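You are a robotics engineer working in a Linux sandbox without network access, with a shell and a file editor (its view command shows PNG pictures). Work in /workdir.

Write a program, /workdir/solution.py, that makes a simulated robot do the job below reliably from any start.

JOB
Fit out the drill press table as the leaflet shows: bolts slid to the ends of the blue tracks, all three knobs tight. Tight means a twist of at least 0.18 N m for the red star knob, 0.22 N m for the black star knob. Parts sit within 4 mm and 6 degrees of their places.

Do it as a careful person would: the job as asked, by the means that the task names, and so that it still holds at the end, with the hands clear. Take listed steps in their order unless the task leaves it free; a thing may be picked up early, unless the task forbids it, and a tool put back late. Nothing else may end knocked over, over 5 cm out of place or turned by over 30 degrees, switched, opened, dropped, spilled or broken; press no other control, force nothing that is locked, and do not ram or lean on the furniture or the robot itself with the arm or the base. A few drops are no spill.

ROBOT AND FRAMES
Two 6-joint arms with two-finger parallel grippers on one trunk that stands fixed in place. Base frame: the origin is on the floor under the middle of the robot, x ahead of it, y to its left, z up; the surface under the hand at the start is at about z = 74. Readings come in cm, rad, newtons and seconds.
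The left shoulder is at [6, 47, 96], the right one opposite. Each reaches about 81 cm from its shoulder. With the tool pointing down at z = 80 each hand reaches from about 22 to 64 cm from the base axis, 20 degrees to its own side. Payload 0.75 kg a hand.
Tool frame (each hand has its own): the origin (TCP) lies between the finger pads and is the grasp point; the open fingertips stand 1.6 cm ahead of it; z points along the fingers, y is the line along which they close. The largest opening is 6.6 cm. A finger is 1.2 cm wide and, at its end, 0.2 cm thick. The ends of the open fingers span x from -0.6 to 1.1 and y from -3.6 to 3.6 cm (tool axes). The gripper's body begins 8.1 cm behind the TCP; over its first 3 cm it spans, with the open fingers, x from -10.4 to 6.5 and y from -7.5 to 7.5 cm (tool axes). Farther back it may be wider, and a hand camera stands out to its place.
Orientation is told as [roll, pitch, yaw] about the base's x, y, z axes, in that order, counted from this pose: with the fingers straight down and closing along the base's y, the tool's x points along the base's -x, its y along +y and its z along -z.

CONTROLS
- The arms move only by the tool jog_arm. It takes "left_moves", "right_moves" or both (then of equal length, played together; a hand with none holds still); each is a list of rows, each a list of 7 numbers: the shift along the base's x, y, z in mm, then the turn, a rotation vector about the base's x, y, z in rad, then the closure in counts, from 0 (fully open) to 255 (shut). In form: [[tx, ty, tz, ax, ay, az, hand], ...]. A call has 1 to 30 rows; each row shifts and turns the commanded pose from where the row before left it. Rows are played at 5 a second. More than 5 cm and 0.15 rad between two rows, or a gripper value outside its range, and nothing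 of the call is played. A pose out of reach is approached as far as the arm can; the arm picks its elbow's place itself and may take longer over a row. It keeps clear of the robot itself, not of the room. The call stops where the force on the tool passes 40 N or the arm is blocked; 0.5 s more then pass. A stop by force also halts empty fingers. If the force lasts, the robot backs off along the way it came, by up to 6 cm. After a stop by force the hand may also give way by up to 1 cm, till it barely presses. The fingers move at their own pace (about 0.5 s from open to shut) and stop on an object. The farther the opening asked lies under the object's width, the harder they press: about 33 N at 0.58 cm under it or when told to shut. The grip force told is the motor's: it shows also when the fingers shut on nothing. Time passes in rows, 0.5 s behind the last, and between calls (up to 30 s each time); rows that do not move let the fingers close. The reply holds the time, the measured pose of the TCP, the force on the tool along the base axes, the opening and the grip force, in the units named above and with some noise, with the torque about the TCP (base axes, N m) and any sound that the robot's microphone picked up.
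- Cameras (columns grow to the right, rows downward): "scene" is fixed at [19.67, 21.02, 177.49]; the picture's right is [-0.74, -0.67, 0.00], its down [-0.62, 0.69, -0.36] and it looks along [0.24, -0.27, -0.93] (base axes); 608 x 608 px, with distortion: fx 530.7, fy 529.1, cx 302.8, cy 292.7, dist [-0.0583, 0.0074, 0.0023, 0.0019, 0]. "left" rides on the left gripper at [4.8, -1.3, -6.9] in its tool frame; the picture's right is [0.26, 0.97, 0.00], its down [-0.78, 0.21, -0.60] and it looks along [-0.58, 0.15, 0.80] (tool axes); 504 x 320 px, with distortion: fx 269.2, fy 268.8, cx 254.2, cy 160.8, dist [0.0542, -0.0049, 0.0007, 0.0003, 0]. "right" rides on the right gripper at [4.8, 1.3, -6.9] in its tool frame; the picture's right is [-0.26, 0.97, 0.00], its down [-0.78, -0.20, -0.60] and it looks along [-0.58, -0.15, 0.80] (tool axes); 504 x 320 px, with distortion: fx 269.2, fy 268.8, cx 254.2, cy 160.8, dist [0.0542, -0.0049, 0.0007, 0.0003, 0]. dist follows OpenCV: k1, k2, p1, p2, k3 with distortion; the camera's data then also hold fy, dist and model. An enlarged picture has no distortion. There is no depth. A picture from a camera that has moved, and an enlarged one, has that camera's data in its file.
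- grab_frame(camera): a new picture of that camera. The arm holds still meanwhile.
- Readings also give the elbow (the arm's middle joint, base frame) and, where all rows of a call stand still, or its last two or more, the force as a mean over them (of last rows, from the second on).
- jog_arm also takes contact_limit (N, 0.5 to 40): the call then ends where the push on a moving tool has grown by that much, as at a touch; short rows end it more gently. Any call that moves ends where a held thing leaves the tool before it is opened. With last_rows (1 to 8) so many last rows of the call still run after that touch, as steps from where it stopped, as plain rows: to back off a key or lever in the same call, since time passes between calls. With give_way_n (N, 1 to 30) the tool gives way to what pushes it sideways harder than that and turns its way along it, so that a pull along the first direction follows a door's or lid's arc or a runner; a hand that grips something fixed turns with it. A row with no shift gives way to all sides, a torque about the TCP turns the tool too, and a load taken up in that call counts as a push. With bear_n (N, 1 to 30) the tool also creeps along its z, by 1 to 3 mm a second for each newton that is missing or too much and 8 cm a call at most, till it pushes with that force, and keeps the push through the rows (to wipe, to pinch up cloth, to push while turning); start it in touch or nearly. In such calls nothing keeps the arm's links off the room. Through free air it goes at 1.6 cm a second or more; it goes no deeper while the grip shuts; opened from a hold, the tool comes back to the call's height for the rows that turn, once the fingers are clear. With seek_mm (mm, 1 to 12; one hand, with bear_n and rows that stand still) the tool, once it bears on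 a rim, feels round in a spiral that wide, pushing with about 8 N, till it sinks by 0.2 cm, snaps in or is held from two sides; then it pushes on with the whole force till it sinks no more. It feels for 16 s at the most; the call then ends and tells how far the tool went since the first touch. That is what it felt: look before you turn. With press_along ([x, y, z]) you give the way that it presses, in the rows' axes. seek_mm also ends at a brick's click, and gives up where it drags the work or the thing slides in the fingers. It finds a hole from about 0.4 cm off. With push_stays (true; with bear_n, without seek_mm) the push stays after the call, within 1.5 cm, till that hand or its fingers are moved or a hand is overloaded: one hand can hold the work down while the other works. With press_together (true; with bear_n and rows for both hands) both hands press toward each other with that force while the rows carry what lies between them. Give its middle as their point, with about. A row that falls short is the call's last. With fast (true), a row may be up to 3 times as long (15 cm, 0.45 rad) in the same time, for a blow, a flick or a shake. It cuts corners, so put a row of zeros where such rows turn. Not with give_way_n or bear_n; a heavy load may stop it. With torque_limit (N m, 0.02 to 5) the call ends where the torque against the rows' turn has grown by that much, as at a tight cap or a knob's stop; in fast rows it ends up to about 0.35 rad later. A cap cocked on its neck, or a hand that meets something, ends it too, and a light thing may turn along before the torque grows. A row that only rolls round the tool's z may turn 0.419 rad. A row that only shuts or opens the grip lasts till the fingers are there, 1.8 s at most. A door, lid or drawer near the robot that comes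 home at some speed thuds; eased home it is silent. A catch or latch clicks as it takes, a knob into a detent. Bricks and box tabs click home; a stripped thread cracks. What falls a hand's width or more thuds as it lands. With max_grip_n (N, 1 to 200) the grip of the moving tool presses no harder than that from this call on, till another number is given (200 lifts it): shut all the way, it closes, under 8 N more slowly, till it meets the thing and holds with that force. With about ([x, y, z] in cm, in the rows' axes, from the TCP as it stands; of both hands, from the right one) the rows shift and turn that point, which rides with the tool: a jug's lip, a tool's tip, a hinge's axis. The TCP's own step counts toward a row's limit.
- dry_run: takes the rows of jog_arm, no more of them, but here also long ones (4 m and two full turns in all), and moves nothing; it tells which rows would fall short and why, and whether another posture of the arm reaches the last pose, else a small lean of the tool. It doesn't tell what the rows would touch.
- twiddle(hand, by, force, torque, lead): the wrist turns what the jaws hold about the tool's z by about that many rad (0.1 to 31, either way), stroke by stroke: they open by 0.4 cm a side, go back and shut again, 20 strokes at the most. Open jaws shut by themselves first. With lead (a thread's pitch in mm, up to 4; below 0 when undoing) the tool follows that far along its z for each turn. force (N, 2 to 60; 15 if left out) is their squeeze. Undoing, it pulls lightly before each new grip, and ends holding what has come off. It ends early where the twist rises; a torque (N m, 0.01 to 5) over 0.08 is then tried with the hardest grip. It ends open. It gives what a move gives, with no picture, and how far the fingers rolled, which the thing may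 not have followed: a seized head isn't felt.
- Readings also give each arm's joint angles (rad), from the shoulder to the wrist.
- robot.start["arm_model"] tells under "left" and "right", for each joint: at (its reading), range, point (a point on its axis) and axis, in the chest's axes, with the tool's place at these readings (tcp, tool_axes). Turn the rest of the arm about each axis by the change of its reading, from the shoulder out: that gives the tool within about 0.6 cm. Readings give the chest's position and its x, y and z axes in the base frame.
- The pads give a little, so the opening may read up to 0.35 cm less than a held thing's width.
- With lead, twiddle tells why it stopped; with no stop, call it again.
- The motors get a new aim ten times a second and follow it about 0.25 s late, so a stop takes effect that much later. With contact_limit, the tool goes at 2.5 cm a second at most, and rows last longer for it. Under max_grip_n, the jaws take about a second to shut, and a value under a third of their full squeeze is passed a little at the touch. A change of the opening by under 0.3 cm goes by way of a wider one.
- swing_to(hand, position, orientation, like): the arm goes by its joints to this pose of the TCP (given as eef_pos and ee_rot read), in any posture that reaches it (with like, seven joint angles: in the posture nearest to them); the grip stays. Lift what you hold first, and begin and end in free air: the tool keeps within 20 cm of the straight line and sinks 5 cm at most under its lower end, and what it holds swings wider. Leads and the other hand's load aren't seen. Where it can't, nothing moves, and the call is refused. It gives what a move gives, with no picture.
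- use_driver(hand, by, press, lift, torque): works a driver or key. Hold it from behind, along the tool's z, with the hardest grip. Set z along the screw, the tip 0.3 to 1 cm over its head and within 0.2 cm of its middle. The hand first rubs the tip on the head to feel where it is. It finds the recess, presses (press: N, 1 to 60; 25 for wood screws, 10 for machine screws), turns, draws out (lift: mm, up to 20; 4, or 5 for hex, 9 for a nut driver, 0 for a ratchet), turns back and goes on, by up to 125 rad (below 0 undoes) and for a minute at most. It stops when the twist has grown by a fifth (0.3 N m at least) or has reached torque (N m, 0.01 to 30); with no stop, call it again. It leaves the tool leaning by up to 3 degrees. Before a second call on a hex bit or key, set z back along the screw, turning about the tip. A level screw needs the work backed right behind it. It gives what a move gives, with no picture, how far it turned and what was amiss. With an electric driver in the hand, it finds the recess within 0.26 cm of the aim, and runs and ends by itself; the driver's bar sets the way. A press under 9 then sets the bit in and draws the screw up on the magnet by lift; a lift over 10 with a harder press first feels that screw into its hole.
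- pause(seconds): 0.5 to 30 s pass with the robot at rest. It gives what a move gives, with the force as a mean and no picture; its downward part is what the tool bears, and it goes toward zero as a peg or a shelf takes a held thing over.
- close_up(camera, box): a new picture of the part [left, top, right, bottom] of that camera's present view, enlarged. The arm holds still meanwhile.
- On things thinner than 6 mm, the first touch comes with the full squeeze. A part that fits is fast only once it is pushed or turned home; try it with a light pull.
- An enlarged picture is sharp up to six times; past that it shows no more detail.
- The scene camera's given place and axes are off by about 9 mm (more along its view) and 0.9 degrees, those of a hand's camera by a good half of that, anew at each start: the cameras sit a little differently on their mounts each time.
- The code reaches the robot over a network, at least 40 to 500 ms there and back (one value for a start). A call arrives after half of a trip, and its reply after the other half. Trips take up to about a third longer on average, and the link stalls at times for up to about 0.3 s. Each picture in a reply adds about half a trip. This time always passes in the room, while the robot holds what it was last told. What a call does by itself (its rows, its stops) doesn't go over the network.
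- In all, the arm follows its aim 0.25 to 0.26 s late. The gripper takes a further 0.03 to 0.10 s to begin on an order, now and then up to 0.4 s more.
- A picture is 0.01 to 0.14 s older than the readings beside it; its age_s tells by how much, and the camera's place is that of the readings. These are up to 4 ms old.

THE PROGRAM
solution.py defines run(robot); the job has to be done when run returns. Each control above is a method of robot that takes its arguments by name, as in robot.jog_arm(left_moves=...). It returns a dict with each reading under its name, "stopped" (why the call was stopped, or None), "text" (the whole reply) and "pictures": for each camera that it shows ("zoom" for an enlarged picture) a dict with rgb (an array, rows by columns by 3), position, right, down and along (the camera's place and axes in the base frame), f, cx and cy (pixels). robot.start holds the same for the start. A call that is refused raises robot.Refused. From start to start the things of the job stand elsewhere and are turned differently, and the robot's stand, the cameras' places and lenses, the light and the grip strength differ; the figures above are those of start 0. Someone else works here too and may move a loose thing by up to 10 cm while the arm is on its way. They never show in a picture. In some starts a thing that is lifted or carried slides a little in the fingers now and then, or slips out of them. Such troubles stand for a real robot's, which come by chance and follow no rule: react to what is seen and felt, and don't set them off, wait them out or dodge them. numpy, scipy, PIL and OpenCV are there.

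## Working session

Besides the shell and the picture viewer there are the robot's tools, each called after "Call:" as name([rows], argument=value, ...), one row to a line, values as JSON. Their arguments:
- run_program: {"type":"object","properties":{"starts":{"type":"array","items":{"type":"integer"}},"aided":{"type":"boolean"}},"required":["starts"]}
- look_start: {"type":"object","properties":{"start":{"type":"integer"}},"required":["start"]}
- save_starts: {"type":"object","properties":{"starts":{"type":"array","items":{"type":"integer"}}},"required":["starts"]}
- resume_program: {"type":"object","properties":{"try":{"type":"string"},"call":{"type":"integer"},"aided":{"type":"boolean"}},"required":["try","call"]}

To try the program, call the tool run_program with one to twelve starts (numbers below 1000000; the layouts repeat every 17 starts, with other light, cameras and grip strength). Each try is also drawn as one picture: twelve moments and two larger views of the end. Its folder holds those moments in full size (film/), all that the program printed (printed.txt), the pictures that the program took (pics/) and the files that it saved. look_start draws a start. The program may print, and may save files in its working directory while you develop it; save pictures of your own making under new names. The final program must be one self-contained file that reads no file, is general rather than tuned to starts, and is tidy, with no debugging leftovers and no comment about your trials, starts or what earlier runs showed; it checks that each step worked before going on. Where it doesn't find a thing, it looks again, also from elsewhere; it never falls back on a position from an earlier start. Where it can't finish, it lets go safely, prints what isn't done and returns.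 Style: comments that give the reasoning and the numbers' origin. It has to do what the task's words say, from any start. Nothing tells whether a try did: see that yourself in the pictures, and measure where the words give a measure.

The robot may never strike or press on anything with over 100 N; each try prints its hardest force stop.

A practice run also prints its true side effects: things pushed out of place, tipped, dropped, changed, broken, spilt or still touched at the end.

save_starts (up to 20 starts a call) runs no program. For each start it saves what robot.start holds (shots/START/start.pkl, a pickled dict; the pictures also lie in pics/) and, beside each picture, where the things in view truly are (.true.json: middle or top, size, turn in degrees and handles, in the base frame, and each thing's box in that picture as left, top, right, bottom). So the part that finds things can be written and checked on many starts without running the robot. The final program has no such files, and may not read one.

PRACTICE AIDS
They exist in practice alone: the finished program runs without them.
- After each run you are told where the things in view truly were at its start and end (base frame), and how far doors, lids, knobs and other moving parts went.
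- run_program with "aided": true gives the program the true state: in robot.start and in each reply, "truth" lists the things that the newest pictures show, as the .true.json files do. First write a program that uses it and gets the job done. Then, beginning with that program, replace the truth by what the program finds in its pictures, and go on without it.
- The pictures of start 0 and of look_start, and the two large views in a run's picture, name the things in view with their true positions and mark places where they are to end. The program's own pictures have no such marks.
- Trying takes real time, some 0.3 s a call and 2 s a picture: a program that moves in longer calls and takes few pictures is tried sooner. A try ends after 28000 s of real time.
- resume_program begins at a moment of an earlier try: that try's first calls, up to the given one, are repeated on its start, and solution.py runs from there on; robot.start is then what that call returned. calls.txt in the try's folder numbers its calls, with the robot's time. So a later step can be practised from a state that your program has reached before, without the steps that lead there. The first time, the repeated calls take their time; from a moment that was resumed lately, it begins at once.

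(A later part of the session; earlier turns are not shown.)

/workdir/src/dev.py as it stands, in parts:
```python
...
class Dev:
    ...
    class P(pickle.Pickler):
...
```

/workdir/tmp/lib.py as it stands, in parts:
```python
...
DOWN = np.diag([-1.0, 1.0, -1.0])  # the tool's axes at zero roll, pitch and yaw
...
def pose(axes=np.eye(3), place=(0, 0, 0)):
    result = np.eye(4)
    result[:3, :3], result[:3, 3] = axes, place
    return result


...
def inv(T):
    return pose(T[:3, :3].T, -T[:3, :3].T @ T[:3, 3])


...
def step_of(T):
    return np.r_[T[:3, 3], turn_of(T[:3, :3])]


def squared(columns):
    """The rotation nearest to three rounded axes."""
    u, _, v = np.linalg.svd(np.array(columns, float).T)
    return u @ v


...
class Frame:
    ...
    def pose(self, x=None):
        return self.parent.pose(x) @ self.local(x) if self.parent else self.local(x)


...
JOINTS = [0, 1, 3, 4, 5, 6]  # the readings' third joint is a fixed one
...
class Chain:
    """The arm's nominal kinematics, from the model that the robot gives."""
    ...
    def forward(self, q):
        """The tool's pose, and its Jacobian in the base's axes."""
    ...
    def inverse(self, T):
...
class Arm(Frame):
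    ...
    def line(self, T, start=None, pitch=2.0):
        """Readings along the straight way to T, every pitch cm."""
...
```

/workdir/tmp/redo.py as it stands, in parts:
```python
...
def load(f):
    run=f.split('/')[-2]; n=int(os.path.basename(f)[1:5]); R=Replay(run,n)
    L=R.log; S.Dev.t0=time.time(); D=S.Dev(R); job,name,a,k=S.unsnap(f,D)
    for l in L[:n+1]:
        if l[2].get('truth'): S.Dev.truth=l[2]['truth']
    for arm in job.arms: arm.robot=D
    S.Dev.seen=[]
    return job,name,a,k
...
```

```bash
cd /workdir; cat > tmp/ilc2.py <<'EOF'
import pickle, glob, numpy as np, sys
np.set_printoptions(linewidth=200, precision=1, suppress=True)
D = pickle.load(open(sys.argv[1]+'/ilc.pkl','rb'))
for t in D:
    if t[0]==int(sys.argv[2]) and t[1] in sys.argv[3:]:
        print(t[:4], 'e', np.rint(t[4]*1e3).astype(int), 'miss', t[5]*10, 'lag', np.rint(t[6]*1e3).astype(int))
EOF
python3 tmp/ilc2.py runs/013_start1 1 B2 C D; python3 tmp/ilc2.py runs/013_start2 2 B2 D
```

```text
(1, 'B2', 0, 0) e [  1   9 -13  -1   8   3] miss [-0.4  0.7  1.2] lag [  1 -10  10   3 -10  -1]
(1, 'B2', 0, 1) e [-1 -2  8  0 -6 -2] miss [-0.  -0.9  1.1] lag [ 2 -8  2  3 -4  2]
(1, 'B2', 0, 2) e [ 1  2 -1 -5  3  1] miss [ 0.1 -0.8  0.9] lag [  1 -10   5   8  -9   0]
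(1, 'B2', 0, 3) e [ -3  -5  13   5 -14  -2] miss [-0.3 -0.2  1.2] lag [ 4 -5 -8  1  6  3]
(1, 'B2', 0, 4) e [ 0  2 -5  0  3  2] miss [-0.3  0.4 -0.4] lag [ 3 -9  1  2 -1  0]
(1, 'B2', 0, 9) e [ 1 10  0  0  0 -1] miss [-1.   0.5 -5.3] lag [ 2 -6  1  2 -1  2]
(1, 'B2', 1, 0) e [ 1 10 -8 -2  3  3] miss [0.1 0.6 3.3] lag [  0 -11   5   4  -5  -1]
(1, 'B2', 1, 1) e [ 0 -4 10  0 -6  1] miss [ 0.8 -0.5  0.9] lag [ 0 -8 -5  4  1 -2]
(1, 'B2', 1, 2) e [ 0  5 -7  1  8 -2] miss [ 0.3 -0.2  0.5] lag [  0 -13   5   3  -9   1]
(1, 'B2', 1, 3) e [ 0 -1 -3 -3  1  1] miss [-0.9  0.1 -1.7] lag [  0 -10   6   6  -8  -1]
(1, 'B2', 1, 4) e [-1 -6  6  1 -4 -4] miss [-0.1 -0.2 -1.7] lag [ 1 -5 -1  4 -3  3]
(1, 'B2', 1, 9) e [ 1 19  1  3  1  2] miss [ -2.9   1.2 -10.9] lag [  0 -12  -2   1  -4   1]
(1, 'C', 0, 0) e [  0  14 -14   1   7   4] miss [-0.3  0.7  3.7] lag [  1 -15  11   1  -9  -2]
(1, 'C', 0, 1) e [ 1 12  0  1 -1 -1] miss [ 1.4 -0.2  6.7] lag [  0 -27  12   0  -8  -1]
(1, 'C', 0, 2) e [ 1 -1 -8  2  6 -1] miss [-0.1  1.1 -2.6] lag [  0 -23  19  -2 -14   0]
(1, 'C', 0, 3) e [ 0 -4  8  0 -3 -3] miss [ 0.7 -0.5 -0.2] lag [  0 -19   9  -1  -9   3]
(1, 'C', 0, 4) e [ 1 -8  0  1  1 -1] miss [ 0.3  0.9 -4.1] lag [ -1 -13  11  -2 -12   2]
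(1, 'C', 0, 9) e [  0   4  10  -3 -12  -1] miss [ 0.1  1.  -5.2] lag [-1 -5  2  1  0  3]
(1, 'C', 1, 0) e [-1  7 -5  2 -2 -5] miss [-0.9  0.5  2.6] lag [ 3 -8  2  0  0  7]
(1, 'C', 1, 1) e [0 0 1 0 2 5] miss [ 0.3 -0.6  0.3] lag [ 3 -8  1  0 -2  2]
(1, 'C', 1, 2) e [ 0  1 -4  2  5  0] miss [ 0.3  0.1 -0.8] lag [ 3 -9  5 -2 -7  3]
(1, 'C', 1, 3) e [ 1  1 -7 -2  3  3] miss [-0.6  1.  -1.5] lag [  2 -10  11   1  -8   0]
(1, 'C', 1, 4) e [ 1  1 -5  3  3  4] miss [ 0.7  1.2 -0.7] lag [  1 -11  14  -3 -10  -2]
(1, 'C', 1, 9) e [-1 13  2 -1 -3 -2] miss [-0.5  1.5 -7.8] lag [  2 -12  12  -2  -8   0]
(1, 'D', 0, 0) e [ 0 -1  1  2  8  1] miss [ 1.6 -1.  -0.1] lag [  0 -20  -8   0 -10   1]
(1, 'D', 0, 1) e [  1   1 -10  -2   3  -3] miss [-1.4  1.5 -2.5] lag [ -1 -22   3   2 -12   4]
(1, 'D', 0, 2) e [ 1 -1 -9  1 -3 -2] miss [-1.7  2.8 -3.3] lag [ -1 -20   2   0  -9   5]
(1, 'D', 0, 3) e [  0  -1 -15  -3   5  -2] miss [-2.5  1.7 -4.9] lag [  0 -20   8   4 -15   6]
(1, 'D', 0, 4) e [  1   0 -16  -2  -2   1] miss [-3.2  3.3 -4.5] lag [ -1 -21   9   5 -11   5]
(1, 'D', 0, 9) e [ 0 14  3  5 -5  4] miss [-1.5  0.3 -8.7] lag [-1 -7  6  0 -6  1]
(1, 'D', 1, 0) e [-1  1 -7  1 12 -1] miss [ 0.4 -0.6 -1.7] lag [  1 -22   0   1 -14   3]
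(1, 'D', 1, 1) e [ -1   2 -13   4   4  -3] miss [-1.4  1.9 -2.6] lag [  1 -23   6  -3 -18   6]
(1, 'D', 1, 2) e [ -1   2 -21  -2   0   0] miss [-4.7  3.2 -5.2] lag [  1 -23  14   0 -16   5]
(1, 'D', 1, 3) e [ -1   2 -19  -1  -1   2] miss [-4.3  3.2 -4.7] lag [  1 -23  12   0 -15   4]
(1, 'D', 1, 4) e [  0   3 -21   0   8   0] miss [-2.8  2.3 -4.6] lag [  0 -24  14  -1 -24   4]
(1, 'D', 1, 9) e [  0  18   1  -1 -14   3] miss [  0.3  -0.3 -10.5] lag [  0 -11  13   0 -10   2]
(2, 'B2', 0, 0) e [ -3  18 -29   1  17  -8] miss [-3.1  1.1  2.1] lag [  5 -19  26   1 -19  10]
(2, 'B2', 0, 1) e [ 1  2 -5 -5  5  1] miss [-0.3  0.2 -0.4] lag [  4 -21  31   5 -24   9]
(2, 'B2', 0, 2) e [-1  1  2  4 -2  0] miss [ 0.3 -0.4  1.5] lag [  5 -22  27  -1 -20   9]
(2, 'B2', 0, 3) e [-1 -3  3  1 -4 -2] miss [-0.2 -0.1 -0.7] lag [  6 -19  24  -1 -17  11]
(2, 'B2', 0, 4) e [ 1  1 -3 -6  2  8] miss [-0.2  0.3 -0.3] lag [  4 -21  28   5 -21   2]
(2, 'B2', 0, 9) e [ 1 11  5 -2 -3  3] miss [-1.8  1.6 -8.8] lag [  3 -20  23   7 -18  -1]
(2, 'B2', 1, 0) e [ -4  19 -31   3  18  -6] miss [-3.5  1.3  1.9] lag [  6 -20  28  -1 -20   8]
(2, 'B2', 1, 1) e [-1 -2  5 -1 -6 -4] miss [-0.5 -0.4 -0.2] lag [  6 -18  23   0 -15  12]
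(2, 'B2', 1, 2) e [ 1  0 -4 -1  3  1] miss [ 0.   0.6 -0.9] lag [  5 -19  28   1 -20   9]
(2, 'B2', 1, 3) e [ 0 -3  5  1 -5 -1] miss [ 0.1 -0.1 -0.2] lag [  6 -16  22  -1 -13  11]
(2, 'B2', 1, 4) e [  0   5 -10   1  11   0] miss [0.1 0.2 0.4] lag [  6 -22  33  -1 -26  11]
(2, 'B2', 1, 9) e [  1   7  13  -2 -11   4] miss [-2.   1.9 -8.4] lag [  4 -17  20   1 -15   7]
(2, 'D', 0, 0) e [ -1   2 -20   0  14  -8] miss [-2.5  1.5 -5. ] lag [  1 -23  13   2 -16  10]
(2, 'D', 0, 1) e [ -1   3 -22   6   5   2] miss [-3.6  3.6 -6.1] lag [  1 -24  15  -4 -21   9]
(2, 'D', 0, 2) e [ -1   2 -21   1  -5   2] miss [-5.5  3.8 -6.8] lag [  1 -23  14  -3 -15   7]
(2, 'D', 0, 3) e [ -1   2 -20   2   5  -5] miss [-3.9  2.8 -6.2] lag [  1 -23  13  -5 -21  13]
(2, 'D', 0, 4) e [ -2   2 -20  -3  -4   3] miss [-5.9  2.9 -6.7] lag [  2 -23  13  -1 -16   8]
(2, 'D', 0, 9) e [ 0 25 -2  4 -2  0] miss [ -1.8   0.9 -14.5] lag [  2 -18  15  -5 -14   8]
(2, 'D', 1, 0) e [ -1   3 -27   9  17 -11] miss [-2.5  3.1 -7.1] lag [  1 -24  20  -7 -19  13]
(2, 'D', 1, 1) e [ -1   2 -26  -4   4   4] miss [-5.8  2.9 -8.2] lag [  1 -23  19  -3 -23  10]
(2, 'D', 1, 2) e [ -1   3 -28  -3   2   0] miss [-6.1  3.4 -8.4] lag [  1 -24  21  -1 -24  11]
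(2, 'D', 1, 3) e [ -1   4 -31  -3   6  -1] miss [-6.1  3.3 -8.4] lag [  1 -25  24   1 -29  11]
(2, 'D', 1, 4) e [ -1   4 -29   6  -4  -1] miss [-6.6  5.2 -9. ] lag [  1 -25  22  -6 -23  13]
(2, 'D', 1, 9) e [ 0 28 -2  1 -7  6] miss [ -1.    0.9 -16.4] lag [  1 -21  24  -6 -16   6]
```

```bash
cd /workdir; cat src/dev.py; cat tmp/jdata.py | head -50; ls runs/013_start1
```

```text
# ================================================================ development only
import ctypes, gzip, os, pickle, sys, threading, time, traceback, types
np.set_printoptions(precision=2, suppress=True, linewidth=200)
LIMIT = 3600; TRUTH = {}
class Dev:
    n = 0; shares = []; seen = []; log = []; truth = {}; pics = 0; t0 = 0; t = 0; k = 0
    def __init__(s, robot):
        s.r = robot; s.start = robot.start; s.Refused = robot.Refused; s.keep('start', {}, robot.start)
    def keep(s, name, kw, r):
        d = {k: v for k, v in r.items() if k not in ('pictures', 'text')}
        if r.get('stopped') or name not in ('jog_arm', 'grab_frame', 'close_up', 'start', 'swing_to'):
            note('   #%d %s %s' % (Dev.n, name, ' | '.join(l for l in r['text'].split('\n') if not l.startswith(('left_', 'right_', 'chest', 't:')) and 'joints allow' not in l)))
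        else:
            for l in r['text'].split('\n'):
                if 'sound' in l or 'heard' in l: note('   #%d %s' % (Dev.n, l))
        Dev.t = r.get('t', Dev.t); Dev.log.append((name, kw, d))
        if r.get('truth'):
            Dev.truth = r['truth']
            for t in r['truth']: TRUTH[t['name'], tuple(t['centre'])] = t
    def __getattr__(s, name):
        def call(**kw):
            if time.time() - Dev.t0 > LIMIT: raise KeyboardInterrupt('watchdog')
            Dev.n += 1; Dev.pics += name in ('grab_frame', 'close_up')
            r = getattr(s.r, name)(**kw); s.keep(name, kw, r); return r
        return call
def note(*a):
    if os.environ.get('MOCK') or os.environ.get('NOSNAP'): print(*a, flush=True)
    else:
        with open('trace.txt', 'a') as f: print(*a, file=f)
def say(*a): note('[%d t%.0f]' % (Dev.n, Dev.t), *a)
def true_of(name):
    return [(t['centre'], t['yaw'], t['tilt']) for t in Dev.truth if name in t['name']]
def overlay(picture, thing, others, label):
    back = inv(picture.camera.pose())
    scene = [(t.shape, back @ t.pose(), t.pose()[2, :3]) for t in {thing, *others} if t.known]
    e = Edges(picture, thing.shape, back @ thing.pose(), scene)
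    if not hasattr(picture, 'vis'):
        picture.vis = np.ascontiguousarray(np.clip(picture.rgb[..., ::-1], 0, 255).astype(np.uint8)); Dev.k += 1; picture.tag = '%04d_%d' % (Dev.n, Dev.k % 10); picture.line = 0
    if len(e.points):
        e.scan(3); off, ok = e.pick(np.zeros(len(e.points)), 1.5)
        for q, o in zip(e.pixels, ok): cv2.circle(picture.vis, tuple(np.rint(q * 16).astype(int).tolist()), 14, (0, 255, 0) if o else (255, 0, 255), -1, cv2.LINE_AA, 4)
    picture.line += 1
    cv2.putText(picture.vis, label, (3, picture.vis.shape[0] + 8 - 13 * picture.line), 0, 0.42, (0, 255, 255), 1)
    cv2.imwrite('o%s.jpg' % picture.tag, picture.vis, [1, 88])
_align = align
def align(picture, thing, others, *a, **k):
    r = _align(picture, thing, others, *a, **k); Dev.shares.append('%s %.2f' % (thing.name[:5], r[0] or -1))
    return r
_fit = Cell.fit
def fit(self, picture, thing, *a, **k):
    Dev.shares = []; r = _fit(self, picture, thing, *a, **k); Dev.seen.append(' '.join(Dev.shares[:1] + [s.split()[-1] for s in Dev.shares[1:]]))
    if not os.environ.get('MOCK') and any('-1' not in s for s in Dev.shares): overlay(picture, thing, self.scenery(), Dev.seen[-1] + ' %s' % r)
    return r
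Cell.fit = fit
_confirm = Cell.confirm
def confirm(self, eye, picture, thing, *a):
    Dev.shares = []; r = _confirm(self, eye, picture, thing, *a); note('   confirm %s %s %s %.2f' % (thing.name, a[0][:2, 3], ' '.join(s.split()[-1] for s in Dev.shares), r[0])); return r
Cell.confirm = confirm
def truth_for(thing):
    key = {'table': 'press table', 'black knob': 'black', 'red knob': 'red star', 'fence': 'cherry fence'}.get(thing.name, thing.name)
    c = apply(thing.pose(), thing.shape.high[2] / 2 * UP); ts = [t for t in Dev.truth if key in t['name']]
    return min(ts, key=lambda t: norm(c - t['centre'])) if ts else None
def versus(job, part):
    """Belief and truth of a part in the table's axes."""
    T = inv(job.table.pose()) @ part.pose(); c = apply(T, part.shape.high[2] / 2 * UP)
    s = '%s bel %s y%.0f t%.1f' % (part.name, c, np.degrees(yaw_of(T)), np.degrees(np.arccos(min(1, T[2, 2]))))
    a, b = truth_for(part), truth_for(job.table)
    if a and b:
        B = level(*b['centre'][:2], BENCH, yaw_of(job.table.pose()) + np.clip(wrap(np.radians(b['yaw']) - yaw_of(job.table.pose())), -1, 1) * (abs(wrap(np.radians(b['yaw']) - yaw_of(job.table.pose()))) > .02))
        s += ' | true-bel %s y%.0f tilt %s' % (apply(inv(B), a['centre']) - c, np.degrees(wrap(np.radians(a['yaw'] - b['yaw']) - yaw_of(T), part.shape.period)), a['tilt'])
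    return s
def named_shapes():
    return {**{k: v for k, v in globals().items() if isinstance(v, Shape)}}
def register():
    m = types.ModuleType('solution'); m.__dict__.update(globals()); sys.modules['solution'] = m
    for v in list(globals().values()):
        if isinstance(v, type) and v.__module__ == __name__: v.__module__ = 'solution'
def snap(job, name, a, k):
    if os.environ.get('MOCK') or os.environ.get('NOSNAP'): return
    names = {id(v): n for n, v in named_shapes().items()}
    class P(pickle.Pickler):
        def persistent_id(s, o):
            if isinstance(o, Shape): return ('shape', names.get(id(o)))
            if isinstance(o, Dev): return ('robot',)
            if isinstance(o, dict) and 'stopped' in o: return ('reply', pickle.dumps({k: v for k, v in o.items() if k not in ('pictures', 'arm_model')}))
            if isinstance(o, np.ndarray) and o.ndim == 3 and o.size > 300000: return ('rgb', getattr(o, 'shape'))
    with gzip.open('s%04d_%s.pkl' % (Dev.n, name), 'wb', 1) as f: P(f).dump((job, name, a, k, Dev.n, Dev.pics))
def unsnap(path, robot):
    class U(pickle.Unpickler):
        def persistent_load(s, p):
            return named_shapes().get(p[1]) if p[0] == 'shape' else robot if p[0] == 'robot' else pickle.loads(p[1]) if p[0] == 'reply' else None
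        def find_class(s, module, name):
            return globals()[name] if module == 'solution' else super().find_class(module, name)
    job, name, a, k, Dev.n, Dev.pics = U(gzip.open(path)).load()
    for arm in job.arms: arm.note(arm.reply) if 0 else refresh(arm)
    return job, name, a, k
def refresh(arm):
    if not hasattr(arm, 'jaws'): arm.jaws = arm.fingers[0]; arm.jaws.name = 'fingers'; arm.jaws.put(np.eye(4), np.zeros(6), arm)
    arm.jaws.shape = jaws_shape(round(arm.gap, 2))
def trace(cls, name, after=None, before=None):
    f = getattr(cls, name)
    def g(self, *a, **k):
        if not any(isinstance(x, Picture) for x in a): snap(self, name, a, k)
        if before: say(name, before(self, *a, **k))
        r = f(self, *a, **k)
        if after: say(name, after(self, r, *a, **k), '<%s>' % ', '.join(Dev.seen[-5:])); Dev.seen = []
        return r
    setattr(cls, name, g)
def errs(j):
    out = []
    for t in j.things:
        if not t.known or t.parent: continue
        key = {'table': 'press table', 'black knob': 'black', 'red knob': 'red star', 'fence': 'cherry fence'}.get(t.name, t.name)
        ts = [x for x in TRUTH.values() if key in x['name']]; P = t.pose()
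        if ts and t.name != 'leaflet':
            x = min(ts, key=lambda x: norm(P[:2, 3] - x['centre'][:2])); out.append('%s %.1f/%.0f' % (t.name[:3], norm(P[:2, 3] - x['centre'][:2]), np.degrees(wrap(yaw_of(P) - np.radians(x['yaw']), t.shape.period))))
    return ' '.join(out) + ' leaf %s' % j.leaflet.known + ' off ' + ' '.join(str(np.rint(j.belief.x[a.offsets] * 1e3).astype(int)) for a in j.arms)
trace(Job, 'calibrate', lambda j, r, arm: '%s %s' % (r, j.belief.x[arm.camera.own][:3])); trace(Job, 'visit')
trace(Job, 'recover', before=lambda j, t: repr(t))
for _n in ('fit_bolt', 'fit_plain', 'fit_knob', 'place_table'): trace(Job, _n)
trace(Job, 'survey', lambda j, r: errs(j))
trace(Job, 'route', lambda j, r: '%s %s cost %.1f' % (r[0][-1], [t.name for t in r[1]], j.plan_cost))
trace(Job, 'grasp', lambda j, r, arm, part, grip: '%s %s %s gap %.2f lean %.0f miss %s' % (arm.side, part.name, r, arm.gap, np.degrees(np.arccos(-arm.pose()[2, 2])), arm.miss(part.pose() @ grip, part.pad)[:3]))
trace(Job, 'watch', lambda j, r, arm, seat, *a: 'miss %s %s hand %s F %s %s' % (seat.miss(arm.held)[:3], np.degrees(seat.miss(arm.held)[3:]).round(), apply(arm.held.local(), arm.held.middle) - arm.held.pad, np.round(arm.reply[arm.side + '_force']), versus(j, arm.held).split('|')[-1]))
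trace(Job, 'inspect', lambda j, r, arm, part, seat: '%s %s %s' % (r, seat.miss(part)[:3], versus(j, part)))
trace(Job, 'set_aside', lambda j, r, part, *a: versus(j, part))
trace(Job, 'pull', lambda j, r, way: errs(j))
def guarded(main):
    def run(robot):
        register(); Dev.t0 = time.time(); me = threading.get_ident(); done = threading.Event()
        def dog():
            last = -1
            while not done.wait(120):
                if Dev.n == last or time.time() - Dev.t0 > LIMIT + 60:
                    print('WATCHDOG', flush=True)
                    ctypes.pythonapi.PyThreadState_SetAsyncExc(ctypes.c_ulong(me), ctypes.py_object(KeyboardInterrupt))
                    if not done.wait(60): os._exit(3)
                last = Dev.n
        threading.Thread(target=dog, daemon=True).start()
        try: main(Dev(robot))
        except BaseException as e:
            m = '%r at %s' % (e, ' '.join('%s:%d' % (f.name, f.lineno) for f in traceback.extract_tb(e.__traceback__) if f.name != 'g')); print(m); say(m)
        finally:
            done.set(); print('end; pictures', Dev.pics, 'cpu %.0f real %.0f' % (time.process_time(), time.time() - Dev.t0)); pickle.dump(Dev.log, open('log.pkl', 'wb'))
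    return run
def resumed(robot):
    import base64, io
    job, name, a, k = unsnap(io.BytesIO(base64.b64decode(SNAP)), robot)
    for arm in job.arms: arm.robot = robot; arm.reply = robot.start
    return job, name, a, k
"""joint command / reading pairs of all logged calls -> tmp/w/jdata.pkl"""
import sys,glob,pickle; sys.path.insert(0,'/workdir/tmp')
from lib import *
D=[]
for r in sorted(sum([glob.glob('/workdir/runs/'+p) for p in sys.argv[1:]],[])):
    L=pickle.load(open(r+'/log.pkl','rb')); s=L[0][2]; ch=pose(squared(s['chest axes']),s['chest position'])
    A={k:dict(c=Chain(s['arm_model'][k],ch),T=None,q=None,cmd=None) for k in ('left','right')}
    for i,(n,kw,d) in enumerate(L):
        if n not in('jog_arm','swing_to'): continue
        k=kw.get('hand') or ('left' if 'left_moves' in kw else 'right'); a=A[k]; c=a['c']
        q=c.inverse(pose(Rotation.from_euler('xyz',d[k+'_ee_rot']).as_matrix()@DOWN,d[k+'_eef_pos']))
        if n=='swing_to': a['T']=pose(Rotation.from_euler('xyz',kw['orientation']).as_matrix()@DOWN,kw['position'])
        elif a['T'] is not None:
            for w in kw[k+'_moves']: a['T']=pose(turn(w[3:6])@a['T'][:3,:3],a['T'][:3,3]+np.array(w[:3])/10)
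        if d['stopped']: a['T']=None
        cmd=None if a['T'] is None else c.inverse(a['T'])
        if cmd is not None and a['cmd'] is not None and n=='jog_arm':
            T,J=c.forward(q); tau=J.T@np.r_[np.array(d[k+'_force'])/100,d[k+'_torque']]
            D.append(dict(run=r[14:],i=i,side=k,q0=a['q'],q=q,c0=a['cmd'],c=cmd,rows=len(kw[k+'_moves']),tau=tau,T=T,J=J,gap=d[k+'_finger_gap'],held=kw[k+'_moves'][-1][6]==255,sh=c.shoulder))
        a['q'],a['cmd']=q,cmd
pickle.dump(D,open('/workdir/tmp/w/jdata.pkl','wb')); print(len(D))
calls.txt
film
film.png
ilc.pkl
log.pkl
pics
printed.txt
solution.py
```

```bash
cd /workdir; cat > tmp/qchk.py <<'EOF'
import sys,glob,pickle; sys.path.insert(0,'/workdir/tmp')
from lib import *
np.set_printoptions(linewidth=200, precision=1, suppress=True)
for r in sys.argv[1:]:
    L=pickle.load(open(r+'/log.pkl','rb')); s=L[0][2]; ch=pose(squared(s['chest axes']),s['chest position'])
    C={k:Chain(s['arm_model'][k],ch) for k in ('left','right')}
    E=[];P=[]
    for i,(n,kw,d) in enumerate(L):
        if n!='jog_arm': continue
        k='left' if 'left_moves' in kw else 'right'; c=C[k]
        T=pose(Rotation.from_euler('xyz',d[k+'_ee_rot']).as_matrix()@DOWN,d[k+'_eef_pos'])
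        q=c.inverse(T); j=np.array(d[k+'_joint angles'])[JOINTS]
        E.append((q-j)*1e3); P.append(step_of(inv(c.forward(j)[0])@T)*[10,10,10,1e3,1e3,1e3])
    E=np.array(E);P=np.array(P)
    for a in range(0,288,48): print(r[-7:],a,'q-j mean',E[a:a+48].mean(0),'sd',E[a:a+48].std(0),' pose',P[a:a+48].mean(0),P[a:a+48].std(0))
print(L[100][2]); print(s['arm_model'][k])
EOF
python3 tmp/qchk.py runs/013_start1 runs/013_start2
```

```text
_start1 0 q-j mean [ 0.7  0.2 -0.2  0.  -0.1  0.2] sd [0.6 0.8 1.1 0.6 1.2 1. ]  pose [-0.  -0.3  0.  -0.  -0.   0.5] [0.3 0.3 0.4 0.7 1.  1. ]
_start1 48 q-j mean [ 0.9  0.2 -0.4 -0.1  0.4  0.3] sd [0.6 0.8 1.1 0.8 1.2 1.1]  pose [-0.1 -0.4 -0.  -0.   0.1  0.6] [0.3 0.3 0.4 0.9 1.2 1.1]
_start1 96 q-j mean [ 0.7  0.6 -1.  -0.   0.6  0.2] sd [0.7 0.9 1.5 0.8 1.3 0.8]  pose [-0.2 -0.3  0.1  0.   0.2  0.5] [0.3 0.4 0.4 0.9 0.9 1. ]
_start1 144 q-j mean [ 0.7  0.6 -0.9  0.1  0.5  0.2] sd [0.7 0.8 1.6 0.8 1.3 0.9]  pose [-0.2 -0.3  0.1  0.1  0.1  0.5] [0.3 0.4 0.4 0.8 1.  1.2]
_start1 192 q-j mean [ 0.9  0.7 -0.9 -0.2  0.5  0.4] sd [0.7 0.8 1.1 1.1 1.3 1.1]  pose [-0.1 -0.5  0.2  0.3  0.3  0.6] [0.3 0.4 0.3 0.8 1.1 0.9]
_start1 240 q-j mean [ 0.8  0.5 -0.8  0.2  0.6  0.3] sd [0.5 0.9 1.2 1.3 1.2 1.5]  pose [-0.1 -0.5  0.1  0.5  0.1  0.3] [0.4 0.3 0.4 1.  1.2 0.9]
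_start2 0 q-j mean [ 0.   0.3  0.   0.  -0.3  0.2] sd [0.6 0.9 1.  0.8 1.3 1. ]  pose [-0.  -0.   0.1 -0.   0.  -0.2] [0.3 0.2 0.4 1.  1.1 1.1]
_start2 48 q-j mean [-0.   0.4 -0.2  0.1 -0.1  0.1] sd [0.7 0.8 1.  0.9 1.  0.9]  pose [-0.1  0.   0.1  0.   0.  -0.2] [0.3 0.3 0.4 0.8 1.2 1. ]
_start2 96 q-j mean [ 0.1  0.3 -0.3  0.3 -0.  -0. ] sd [0.7 1.  1.5 0.8 1.3 0.7]  pose [-0.1 -0.1  0.1  0.2 -0.1  0. ] [0.2 0.4 0.4 0.9 1.2 0.8]
_start2 144 q-j mean [ 0.2  0.2  0.1  0.2 -0.1  0.1] sd [0.7 1.  1.6 0.9 1.4 0.9]  pose [ 0.  -0.1  0.1  0.3  0.1  0. ] [0.2 0.3 0.4 0.9 1.2 1.2]
_start2 192 q-j mean [ 0.2  0.3 -0.1  0.  -0.1  0.3] sd [0.7 0.7 1.2 1.1 1.3 1.4]  pose [ 0.1 -0.1  0.2  0.1  0.2 -0.2] [0.3 0.4 0.3 0.9 1.  1.1]
_start2 240 q-j mean [ 0.1  0.4 -0.6  0.1  0.1 -0.2] sd [0.7 0.9 1.4 1.  1.3 1.2]  pose [-0.1 -0.1  0.1  0.1 -0.1  0.2] [0.3 0.4 0.4 0.7 1.2 1. ]
{'stopped': None, 't': 184.3, 'left_eef_pos': [44.77, 6.46, 85.73], 'left_ee_rot': [-0.004, 0.003, -1.3], 'left_force': [1.1, -0.8, 4.7], 'left_torque': [0.3, 0.23, 0.0], 'left_finger_gap': 6.58, 'left_gripper_force': 0.1, 'left_joint angles': [0.806, 0.864, 0.0, 0.883, 0.0, 1.4, -0.494], 'left_elbow': [24.51, 27.7, 111.07], 'right_eef_pos': [22.05, -67.27, 99.63], 'right_ee_rot': [-0.002, 0.014, -0.897], 'right_force': [-0.5, -0.5, -0.3], 'right_torque': [-0.02, 0.01, 0.02], 'right_finger_gap': 6.63, 'right_gripper_force': 0.1, 'right_joint angles': [-0.899, -0.297, 0.0, 2.096, -0.002, 1.356, -0.002], 'right_elbow': [4.45, -44.57, 126.38], "left joints allow a turn about the tool's z of": [2.443, -3.491], 'chest position': [-0.0, 0.0, 96.01], 'chest axes': [[1.0, 0.0, 0.0], [0.0, 1.0, 0.0], [0.0, 0.0, 1.0]], 'truth': [{'name': 'drill press table', 'centre': [49.2, 22.6, 75.2], 'size': [28.0, 19.0, 2.4], 'yaw': 100.0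, 'tilt': 0, 'foot_top_z': [74.0, 76.4]}, {'name': 'square insert', 'centre': [60.9, 50.2, 74.7], 'size': [5.6, 5.6, 1.4], 'yaw': 161.0, 'tilt': 0, 'foot_top_z': [74.0, 75.4]}, {'name': 'cherry fence', 'centre': [40.9, 59.8, 76.8], 'size': [28.0, 4.0, 5.6], 'yaw': -109.0, 'tilt': 0, 'foot_top_z': [74.0, 79.6]}, {'name': 'stop block', 'centre': [30.0, 32.7, 75.9], 'size': [3.6, 6.4, 3.8], 'yaw': 53.0, 'tilt': 0, 'foot_top_z': [74.0, 77.8]}, {'name': 'track bolt', 'centre': [42.4, -3.6, 77.2], 'size': [1.3, 2.4, 5.4], 'yaw': -110.0, 'tilt': 0, 'foot_top_z': [74.5, 79.9]}, {'name': 'wide washer', 'centre': [39.0, -13.0, 76.3], 'size': [2.4, 2.4, 0.2], 'yaw': -110.0, 'tilt': 0, 'foot_top_z': [76.2, 76.4]}, {'name': 'track bolt', 'centre': [40.7, -8.3, 77.2], 'size': [1.3, 2.4, 5.4], 'yaw': -110.0, 'tilt': 0, 'foot_top_z': [74.5, 79.9]}, {'name': 'wide washer', 'centre': [37.3, -17.7, 76.3], 'size': [2.4, 2.4, 0.2], 'yaw': -110.0, 'tilt': 0, 'foot_top_z': [76.2, 76.4]}, {'name': 'red star knob', 'centre': [26.6, -28.7, 75.1], 'size': [3.0, 2.8, 2.2], 'yaw': -161.0, 'tilt': 0, 'foot_top_z': [74.0, 76.2]}, {'name': 'black star knob', 'centre': [33.3, 6.1, 75.1], 'size': [4.0, 3.7, 2.2], 'yaw': -82.0, 'tilt': 0, 'foot_top_z': [74.0, 76.2]}, {'name': 'black star knob', 'centre': [53.9, -6.4, 75.1], 'size': [4.0, 3.7, 2.2], 'yaw': 71.0, 'tilt': 0, 'foot_top_z': [74.0, 76.2]}, {'name': 'hardware board', 'centre': [39.8, -10.7, 75.1], 'size': [20.0, 6.0, 2.2], 'yaw': -110.0, 'tilt': 0, 'foot_top_z': [74.0, 76.2]}, {'name': 'oak tool handle', 'centre': [44.5, -70.6, 80.5], 'size': [2.9, 2.9, 12.0], 'yaw': -90.0, 'tilt': 0, 'foot_top_z': [74.5, 86.5]}, {'name': 'maple tool handle', 'centre': [44.5, -76.2, 80.5], 'size': [2.9, 2.9, 12.0], 'yaw': -90.0, 'tilt': 0, 'foot_top_z': [74.5, 86.5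]}, {'name': 'fence leaflet', 'centre': [76.5, 7.3, 87.3], 'size': [42.0, 19.3, 26.5], 'yaw': -90.0, 'tilt': 0, 'foot_top_z': [74.0, 100.5]}, {'name': 'ebony tool handle', 'centre': [44.5, -81.8, 80.5], 'size': [2.9, 2.9, 12.0], 'yaw': -90.0, 'tilt': 0, 'foot_top_z': [74.5, 86.5]}]}
{'at': [0.44541, 0.02251, 0.0, 1.57219, 0.00017, 1.55963, 0.44523], 'range': [[-3.05433, 3.05433], [-1.81514, 1.22173], [0.0, 0.0], [0.03491, 3.10669], [-3.05433, 3.05433], [-1.8326, 2.19911], [-3.05433, 3.05433]], 'point': [[6.0, 47.0, -4.8], [6.0, 47.0, 0.0], [6.0, 47.0, 0.0], [11.98, 44.14, 29.86], [30.02, 35.53, 29.38], [39.05, 31.22, 29.14], [38.93, 31.28, 18.67]], 'axis': [[0.0, 0.0, -1.0], [0.4309, 0.9024, 0.0], [0.0, 0.0, 0.0], [0.4309, 0.9024, 0.0], [-0.9022, 0.4308, 0.0239], [0.4309, 0.9024, -0.0001], [0.0115, -0.0054, 0.9999]], 'slides': [False, False, False, False, False, False, False], 'tcp': [38.82, 31.33, 9.17], 'tool_axes': [[-0.9999, -0.0005, 0.0107], [-0.0005, 1.0, 0.0054], [-0.0107, 0.0054, -0.9999]]}
```

```bash
cd /workdir; python3 tmp/jdata.py '013_*'; cat > tmp/jp2.py <<'EOF'
import pickle, numpy as np, cv2
D=pickle.load(open('tmp/w/jdata.pkl','rb'))
img=np.full((3*260,6*260,3),255,np.uint8)
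for d in D:
    p=min(2,(d['i']-3)//96)
    for j in range(6):
        x=(d['c'][j]-d['q'][j])*1e3; y=d['tau'][j]*[60,40,60,200,200,600][j]
        col=(0,0,255) if d['c'][j]>d['c0'][j] else (255,0,0)
        cv2.circle(img,(int(j*260+130+x*2.5),int(p*260+130-y)),1,col,-1)
for p in range(3):
    cv2.line(img,(0,p*260+130),(1560,p*260+130),(0,0,0))
for j in range(6): cv2.line(img,(j*260+130,0),(j*260+130,780),(0,0,0))
cv2.imwrite('tmp/m.png',img)
EOF
python3 tmp/jp2.py
```

```text
1152
```

View /workdir/tmp/m.png

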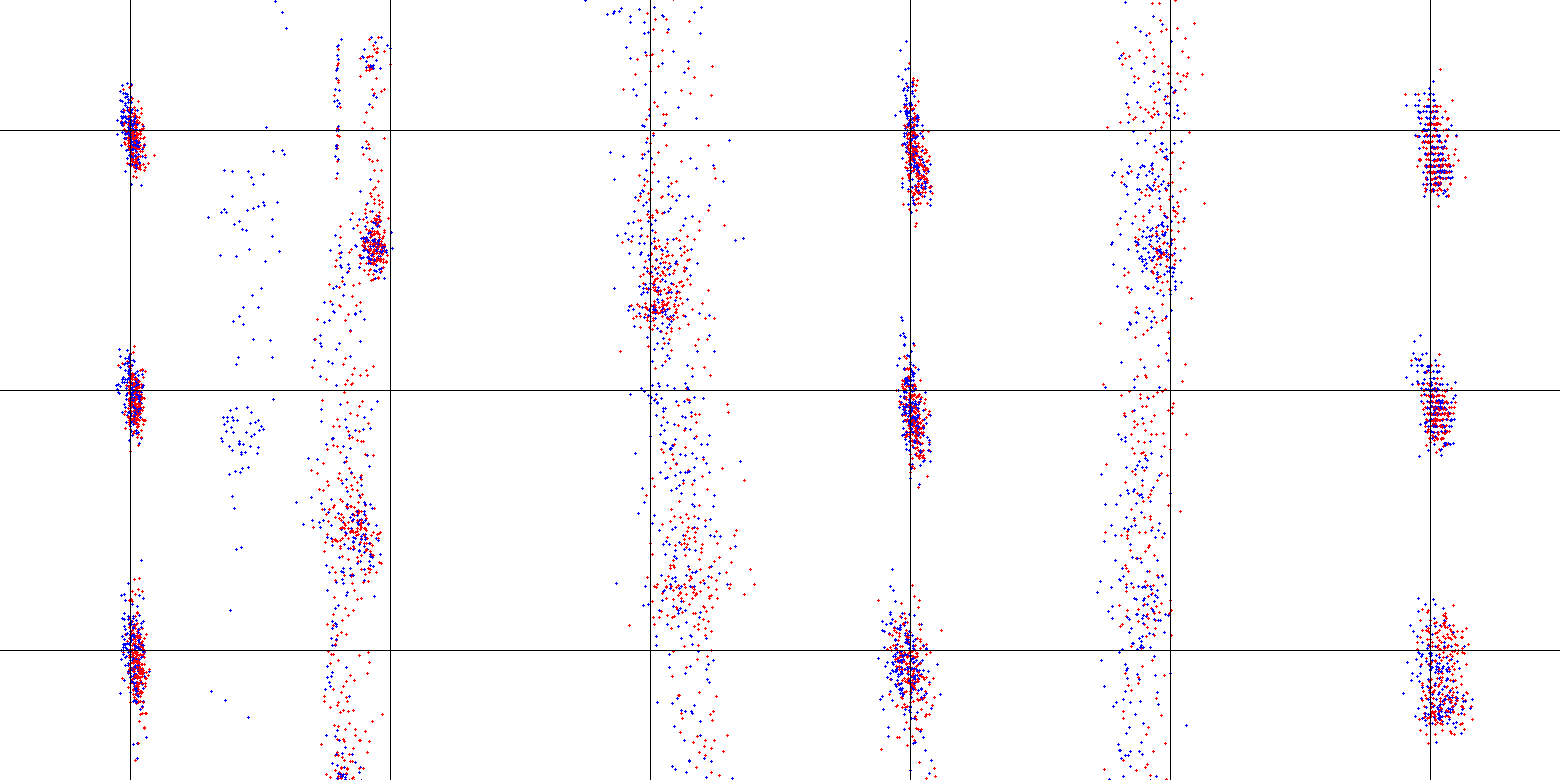

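```bash
cd /workdir; cat > tmp/jp3.py <<'EOF'
import pickle, numpy as np, sys
np.set_printoptions(linewidth=200, precision=2, suppress=True)
D=pickle.load(open('tmp/w/jdata.pkl','rb'))
for d in D:
    if d['run'].endswith(sys.argv[1]) and int(sys.argv[2])<=d['i']<int(sys.argv[3]):
        print(d['i'], d['rows'], 'dc',np.rint((d['c']-d['c0'])*1e3).astype(int),'dq',np.rint((d['q']-d['q0'])*1e3).astype(int),'lag',np.rint((d['c']-d['q'])*1e3).astype(int),'tau',d['tau'])
EOF
python3 tmp/jp3.py start1 115 131; python3 tmp/jp3.py start1 179 195;  python3 tmp/jp3.py start2 211 227
```

```text
115 5 dc [  16  -60 -120    0  129  454] dq [  12  -24 -113    0  128  452] lag [  6 -47  -2   0  -3   4] tau [-0.51 -0.23 -3.6  -0.21 -3.47 -0.03]
116 6 dc [   0   69   88   -1 -113    0] dq [   4   32   75   -1 -105    5] lag [  1 -10  11   0 -11   0] tau [-0.08 -4.05 -3.65  0.05 -1.26 -0.02]
117 9 dc [0 0 0 2 0 0] dq [ 0  0  1  0 -2  0] lag [  1 -10  10   3 -10  -1] tau [-0.51 -3.45 -2.77 -0.33 -0.71 -0.1 ]
118 9 dc [-1 -9 13  1 -8 -3] dq [ -2 -11  21   1 -13  -5] lag [ 2 -8  2  3 -4  2] tau [-0.02 -0.96  0.36 -0.15  0.76 -0.04]
119 9 dc [ 1  1 -5  0  4  2] dq [ 2  4 -8 -5  8  3] lag [  1 -10   5   8  -9   0] tau [ 0.09 -1.3   0.68 -0.11  1.39 -0.05]
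120 9 dc [-1 -1  0  3 -2 -1] dq [ -4  -7  14  10 -17  -3] lag [ 4 -5 -8  1  6  3] tau [-0.39 -3.71 -3.92 -0.25 -1.68 -0.04]
121 9 dc [ 2  3 -9 -4 10  1] dq [  3   7 -18  -5  17   4] lag [ 3 -9  1  2 -1  0] tau [ 0.06 -0.84  0.47 -0.07  0.8   0.01]
122 3 dc [ 0 12  0  0  0  0] dq [ 1 10  0  0  0 -1] lag [ 2 -6  1  2 -1  2] tau [ 0.21 -2.97 -2.23  0.02 -0.58 -0.05]
123 4 dc [ -90  -68 -101   -1  116 -480] dq [ -84  -24  -92    2  114 -471] lag [ -4 -50  -8  -1   1  -7] tau [-0.06  4.61  2.51  0.06 -0.12  0.01]
124 6 dc [   0   68   90   -4 -114    0] dq [  0  34  59  -2 -94   0] lag [ -4 -16  22  -3 -19  -8] tau [ 0.67 -3.96 -3.63  0.35 -1.3   0.05]
125 9 dc [3 0 0 4 0 4] dq [ -1  -5  17  -2 -14  -3] lag [  0 -11   5   4  -5  -1] tau [-1.03 -3.33 -3.51 -0.49 -1.51 -0.04]
126 9 dc [ -1 -10   8   2  -3  -3] dq [ -1 -14  18   2  -9  -1] lag [ 0 -8 -5  4  1 -2] tau [-0.14 -0.49  1.42 -0.13  1.49  0.  ]
127 9 dc [ 0  3 -7  0  4 -1] dq [  0   8 -17   1  14  -4] lag [  0 -13   5   3  -9   1] tau [-0.05  2.12  5.44 -0.13  4.03  0.  ]
128 9 dc [ 0 -3  5  0 -6  2] dq [ 0 -6  4 -3 -7  4] lag [  0 -10   6   6  -8  -1] tau [-0.01 -0.99  0.48 -0.15  1.   -0.07]
129 9 dc [ 0  1  2  2 -1 -1] dq [-1 -5  9  4 -5 -5] lag [ 1 -5 -1  4 -3  3] tau [-0.49 -3.71 -3.12 -0.33 -0.93 -0.07]
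130 3 dc [ 0 12  0  0  0  0] dq [ 1 19  1  3  1  2] lag [  0 -12  -2   1  -4   1] tau [-0.    3.17  6.8   0.1   4.78 -0.01]
179 4 dc [-48 -76 -93  -2 115 155] dq [-42 -32 -84  -2 116 149] lag [ -4 -56   3  -2  -9   6] tau [ 0.56  3.51  0.77  0.26 -1.19 -0.01]
180 6 dc [   0   68   91    0 -114    0] dq [   0   23   76    1 -107    5] lag [ -4 -11  18  -2 -16   1] tau [ 0.41 -3.72 -3.33  0.01 -1.15 -0.07]
181 6 dc [  4 -10 -25   4   0   0] dq [ 0 -1  1  1 -6  0] lag [  0 -20  -8   0 -10   1] tau [-0.01  3.62  6.13 -0.12  4.4  -0.04]
182 6 dc [ 0  0  0 -2 -8 -1] dq [  1   2 -11  -3  -5  -5] lag [ -1 -22   3   2 -12   4] tau [ 0.31  3.87  7.13 -0.02  5.32 -0.1 ]
183 6 dc [ 0  0  0  1 -2  2] dq [ 0 -2  1  3 -6  1] lag [ -1 -20   2   0  -9   5] tau [ 0.2  -0.92 -0.16 -0.05  0.51 -0.07]
184 6 dc [ 0  0  0 -1  2  1] dq [ 0  0 -6 -5  8  0] lag [  0 -20   8   4 -15   6] tau [-0.58  1.17  3.02 -0.31  2.62 -0.07]
185 6 dc [ 0  0  0  2 -4  1] dq [ 1  1  0  1 -8  2] lag [ -1 -21   9   5 -11   5] tau [-0.06  0.12  0.66 -0.15  0.64 -0.08]
186 6 dc [ 0 28  0  0  0  0] dq [ 0 14  3  5 -5  4] lag [-1 -7  6  0 -6  1] tau [ 0.06 -1.65 -0.46  0.13  0.56 -0.01]
187 12 dc [  -58  -107   -28    -6   108 -1512] dq [  -57   -62   -20    -3   105 -1506] lag [ -2 -51  -2  -3  -3  -4] tau [ 0.53  2.54 -0.02  0.28 -1.63  0.05]
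188 6 dc [   0   70   87   -1 -113    0] dq [   0   33   76   -2 -108   -2] lag [ -2 -15   9  -1  -8  -2] tau [ 0.12 -3.3  -3.97 -0.01 -1.96  0.01]
189 6 dc [  2  -6 -16   5   0   4] dq [-1  1 -7  2  6 -1] lag [  1 -22   0   1 -14   3] tau [ 0.42  1.02  2.17  0.01  1.81 -0.04]
190 6 dc [  0   0   0  -1 -12   1] dq [ 0  1 -6  4 -8 -3] lag [  1 -23   6  -3 -18   6] tau [-0.36  2.14  4.58 -0.23  3.55 -0.04]
191 6 dc [ 0  0  0 -3 -3  2] dq [ 0  0 -9 -6 -4  3] lag [  1 -23  14   0 -16   5] tau [-0.54 -1.25 -1.38 -0.3  -0.52 -0.02]
192 6 dc [0 0 0 1 0 0] dq [ 0  0  2  1 -1  2] lag [  1 -23  12   0 -15   4] tau [ 0.24 -1.4  -1.37 -0.04 -0.41 -0.02]
193 6 dc [ 0  0  0  0  1 -1] dq [ 0  1 -2  1 10 -2] lag [  0 -24  14  -1 -24   4] tau [ 0.2   3.48  7.18 -0.08  5.29 -0.06]
194 6 dc [ 0 31  0  0  0  0] dq [  0  18   1  -1 -14   3] lag [  0 -11  13   0 -10   2] tau [-0.24 -2.62 -1.73 -0.07 -0.2   0.02]
211 5 dc [ 164  -82  -79   88  120 -213] dq [ 163  -42  -62   87  110 -217] lag [  2 -60   4   2  -3   3] tau [ 0.17  5.2   3.6  -0.2   0.88 -0.01]
212 6 dc [   1   84   64    9 -104  -14] dq [  0  42  44   6 -89 -11] lag [  3 -18  24   5 -18  -1] tau [-0.61 -4.23 -3.7   0.02 -1.3   0.01]
213 9 dc [-1  0  0  0  0  4] dq [-3  1 -1  5  1 -6] lag [  5 -19  26   1 -19  10] tau [-0.57 -3.93 -3.63 -0.13 -1.35 -0.09]
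214 9 dc [  3 -18  29  -1 -17   8] dq [  4 -16  23  -6 -12   8] lag [  4 -21  31   5 -24   9] tau [ 0.01 -4.27 -3.7   0.02 -1.28 -0.08]
215 9 dc [-1 -1  4  3 -3  0] dq [-2  0  8  9 -7  0] lag [  5 -22  27  -1 -20   9] tau [-0.04 -2.16 -0.77 -0.11 -0.01 -0.1 ]
216 9 dc [ 1 -1 -2 -3  1  0] dq [ 0 -4  1 -3 -2 -2] lag [  6 -19  24  -1 -17  11] tau [-0.25 -3.57 -3.21 -0.03 -1.1  -0.08]
217 9 dc [ 0  2 -2 -1  3  1] dq [ 2  4 -7 -7  6 10] lag [  4 -21  28   5 -21   2] tau [-0.31 -3.22 -2.78 -0.1  -1.04 -0.11]
218 3 dc [ 0 12  0  0  0  0] dq [ 1 11  5 -2 -3  3] lag [  3 -20  23   7 -18  -1] tau [-0.74 -1.56 -0.11 -0.11  0.42  0.04]
219 4 dc [ 55 -90 -70 -32 106  57] dq [ 53 -49 -61 -21  97  48] lag [  5 -61  14  -3  -9   8] tau [-0.71  2.52 -0.4  -0.11 -1.37  0.03]
220 6 dc [   0   85   63   11 -104  -15] dq [  0  42  53   6 -93 -14] lag [  5 -18  25   2 -20   7] tau [-0.55 -3.65 -3.16 -0.1  -1.04 -0.03]
221 9 dc [0 0 0 0 0 4] dq [-1  2 -3  3  0  3] lag [  6 -20  28  -1 -20   8] tau [-0.45 -3.57 -3.25 -0.16 -1.16 -0.11]
222 9 dc [  4 -19  31  -3 -18   6] dq [  4 -21  35  -4 -24   1] lag [  6 -18  23   0 -15  12] tau [-1.06 -3.12 -3.19 -0.29 -1.23 -0.12]
223 9 dc [ 0  2 -3  1  4  3] dq [ 1  3 -9  0  9  6] lag [  5 -19  28   1 -20   9] tau [-0.87 -3.51 -3.23 -0.2  -1.14 -0.07]
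224 9 dc [ 0  0  3  1 -2 -1] dq [-1 -3  9  2 -9 -2] lag [  6 -16  22  -1 -13  11] tau [-0.04 -3.65 -2.96 -0.02 -0.86 -0.07]
225 9 dc [ 0  2 -4 -1  4  1] dq [  0   8 -15   0  16   1] lag [  6 -22  33  -1 -26  11] tau [-0.03 -3.01 -2.14 -0.04 -0.6  -0.06]
226 3 dc [ 0 12  0  0  0  0] dq [  1   7  13  -2 -11   4] lag [  4 -17  20   1 -15   7] tau [-0.13 -1.54  0.54  0.04  0.7   0.05]
```

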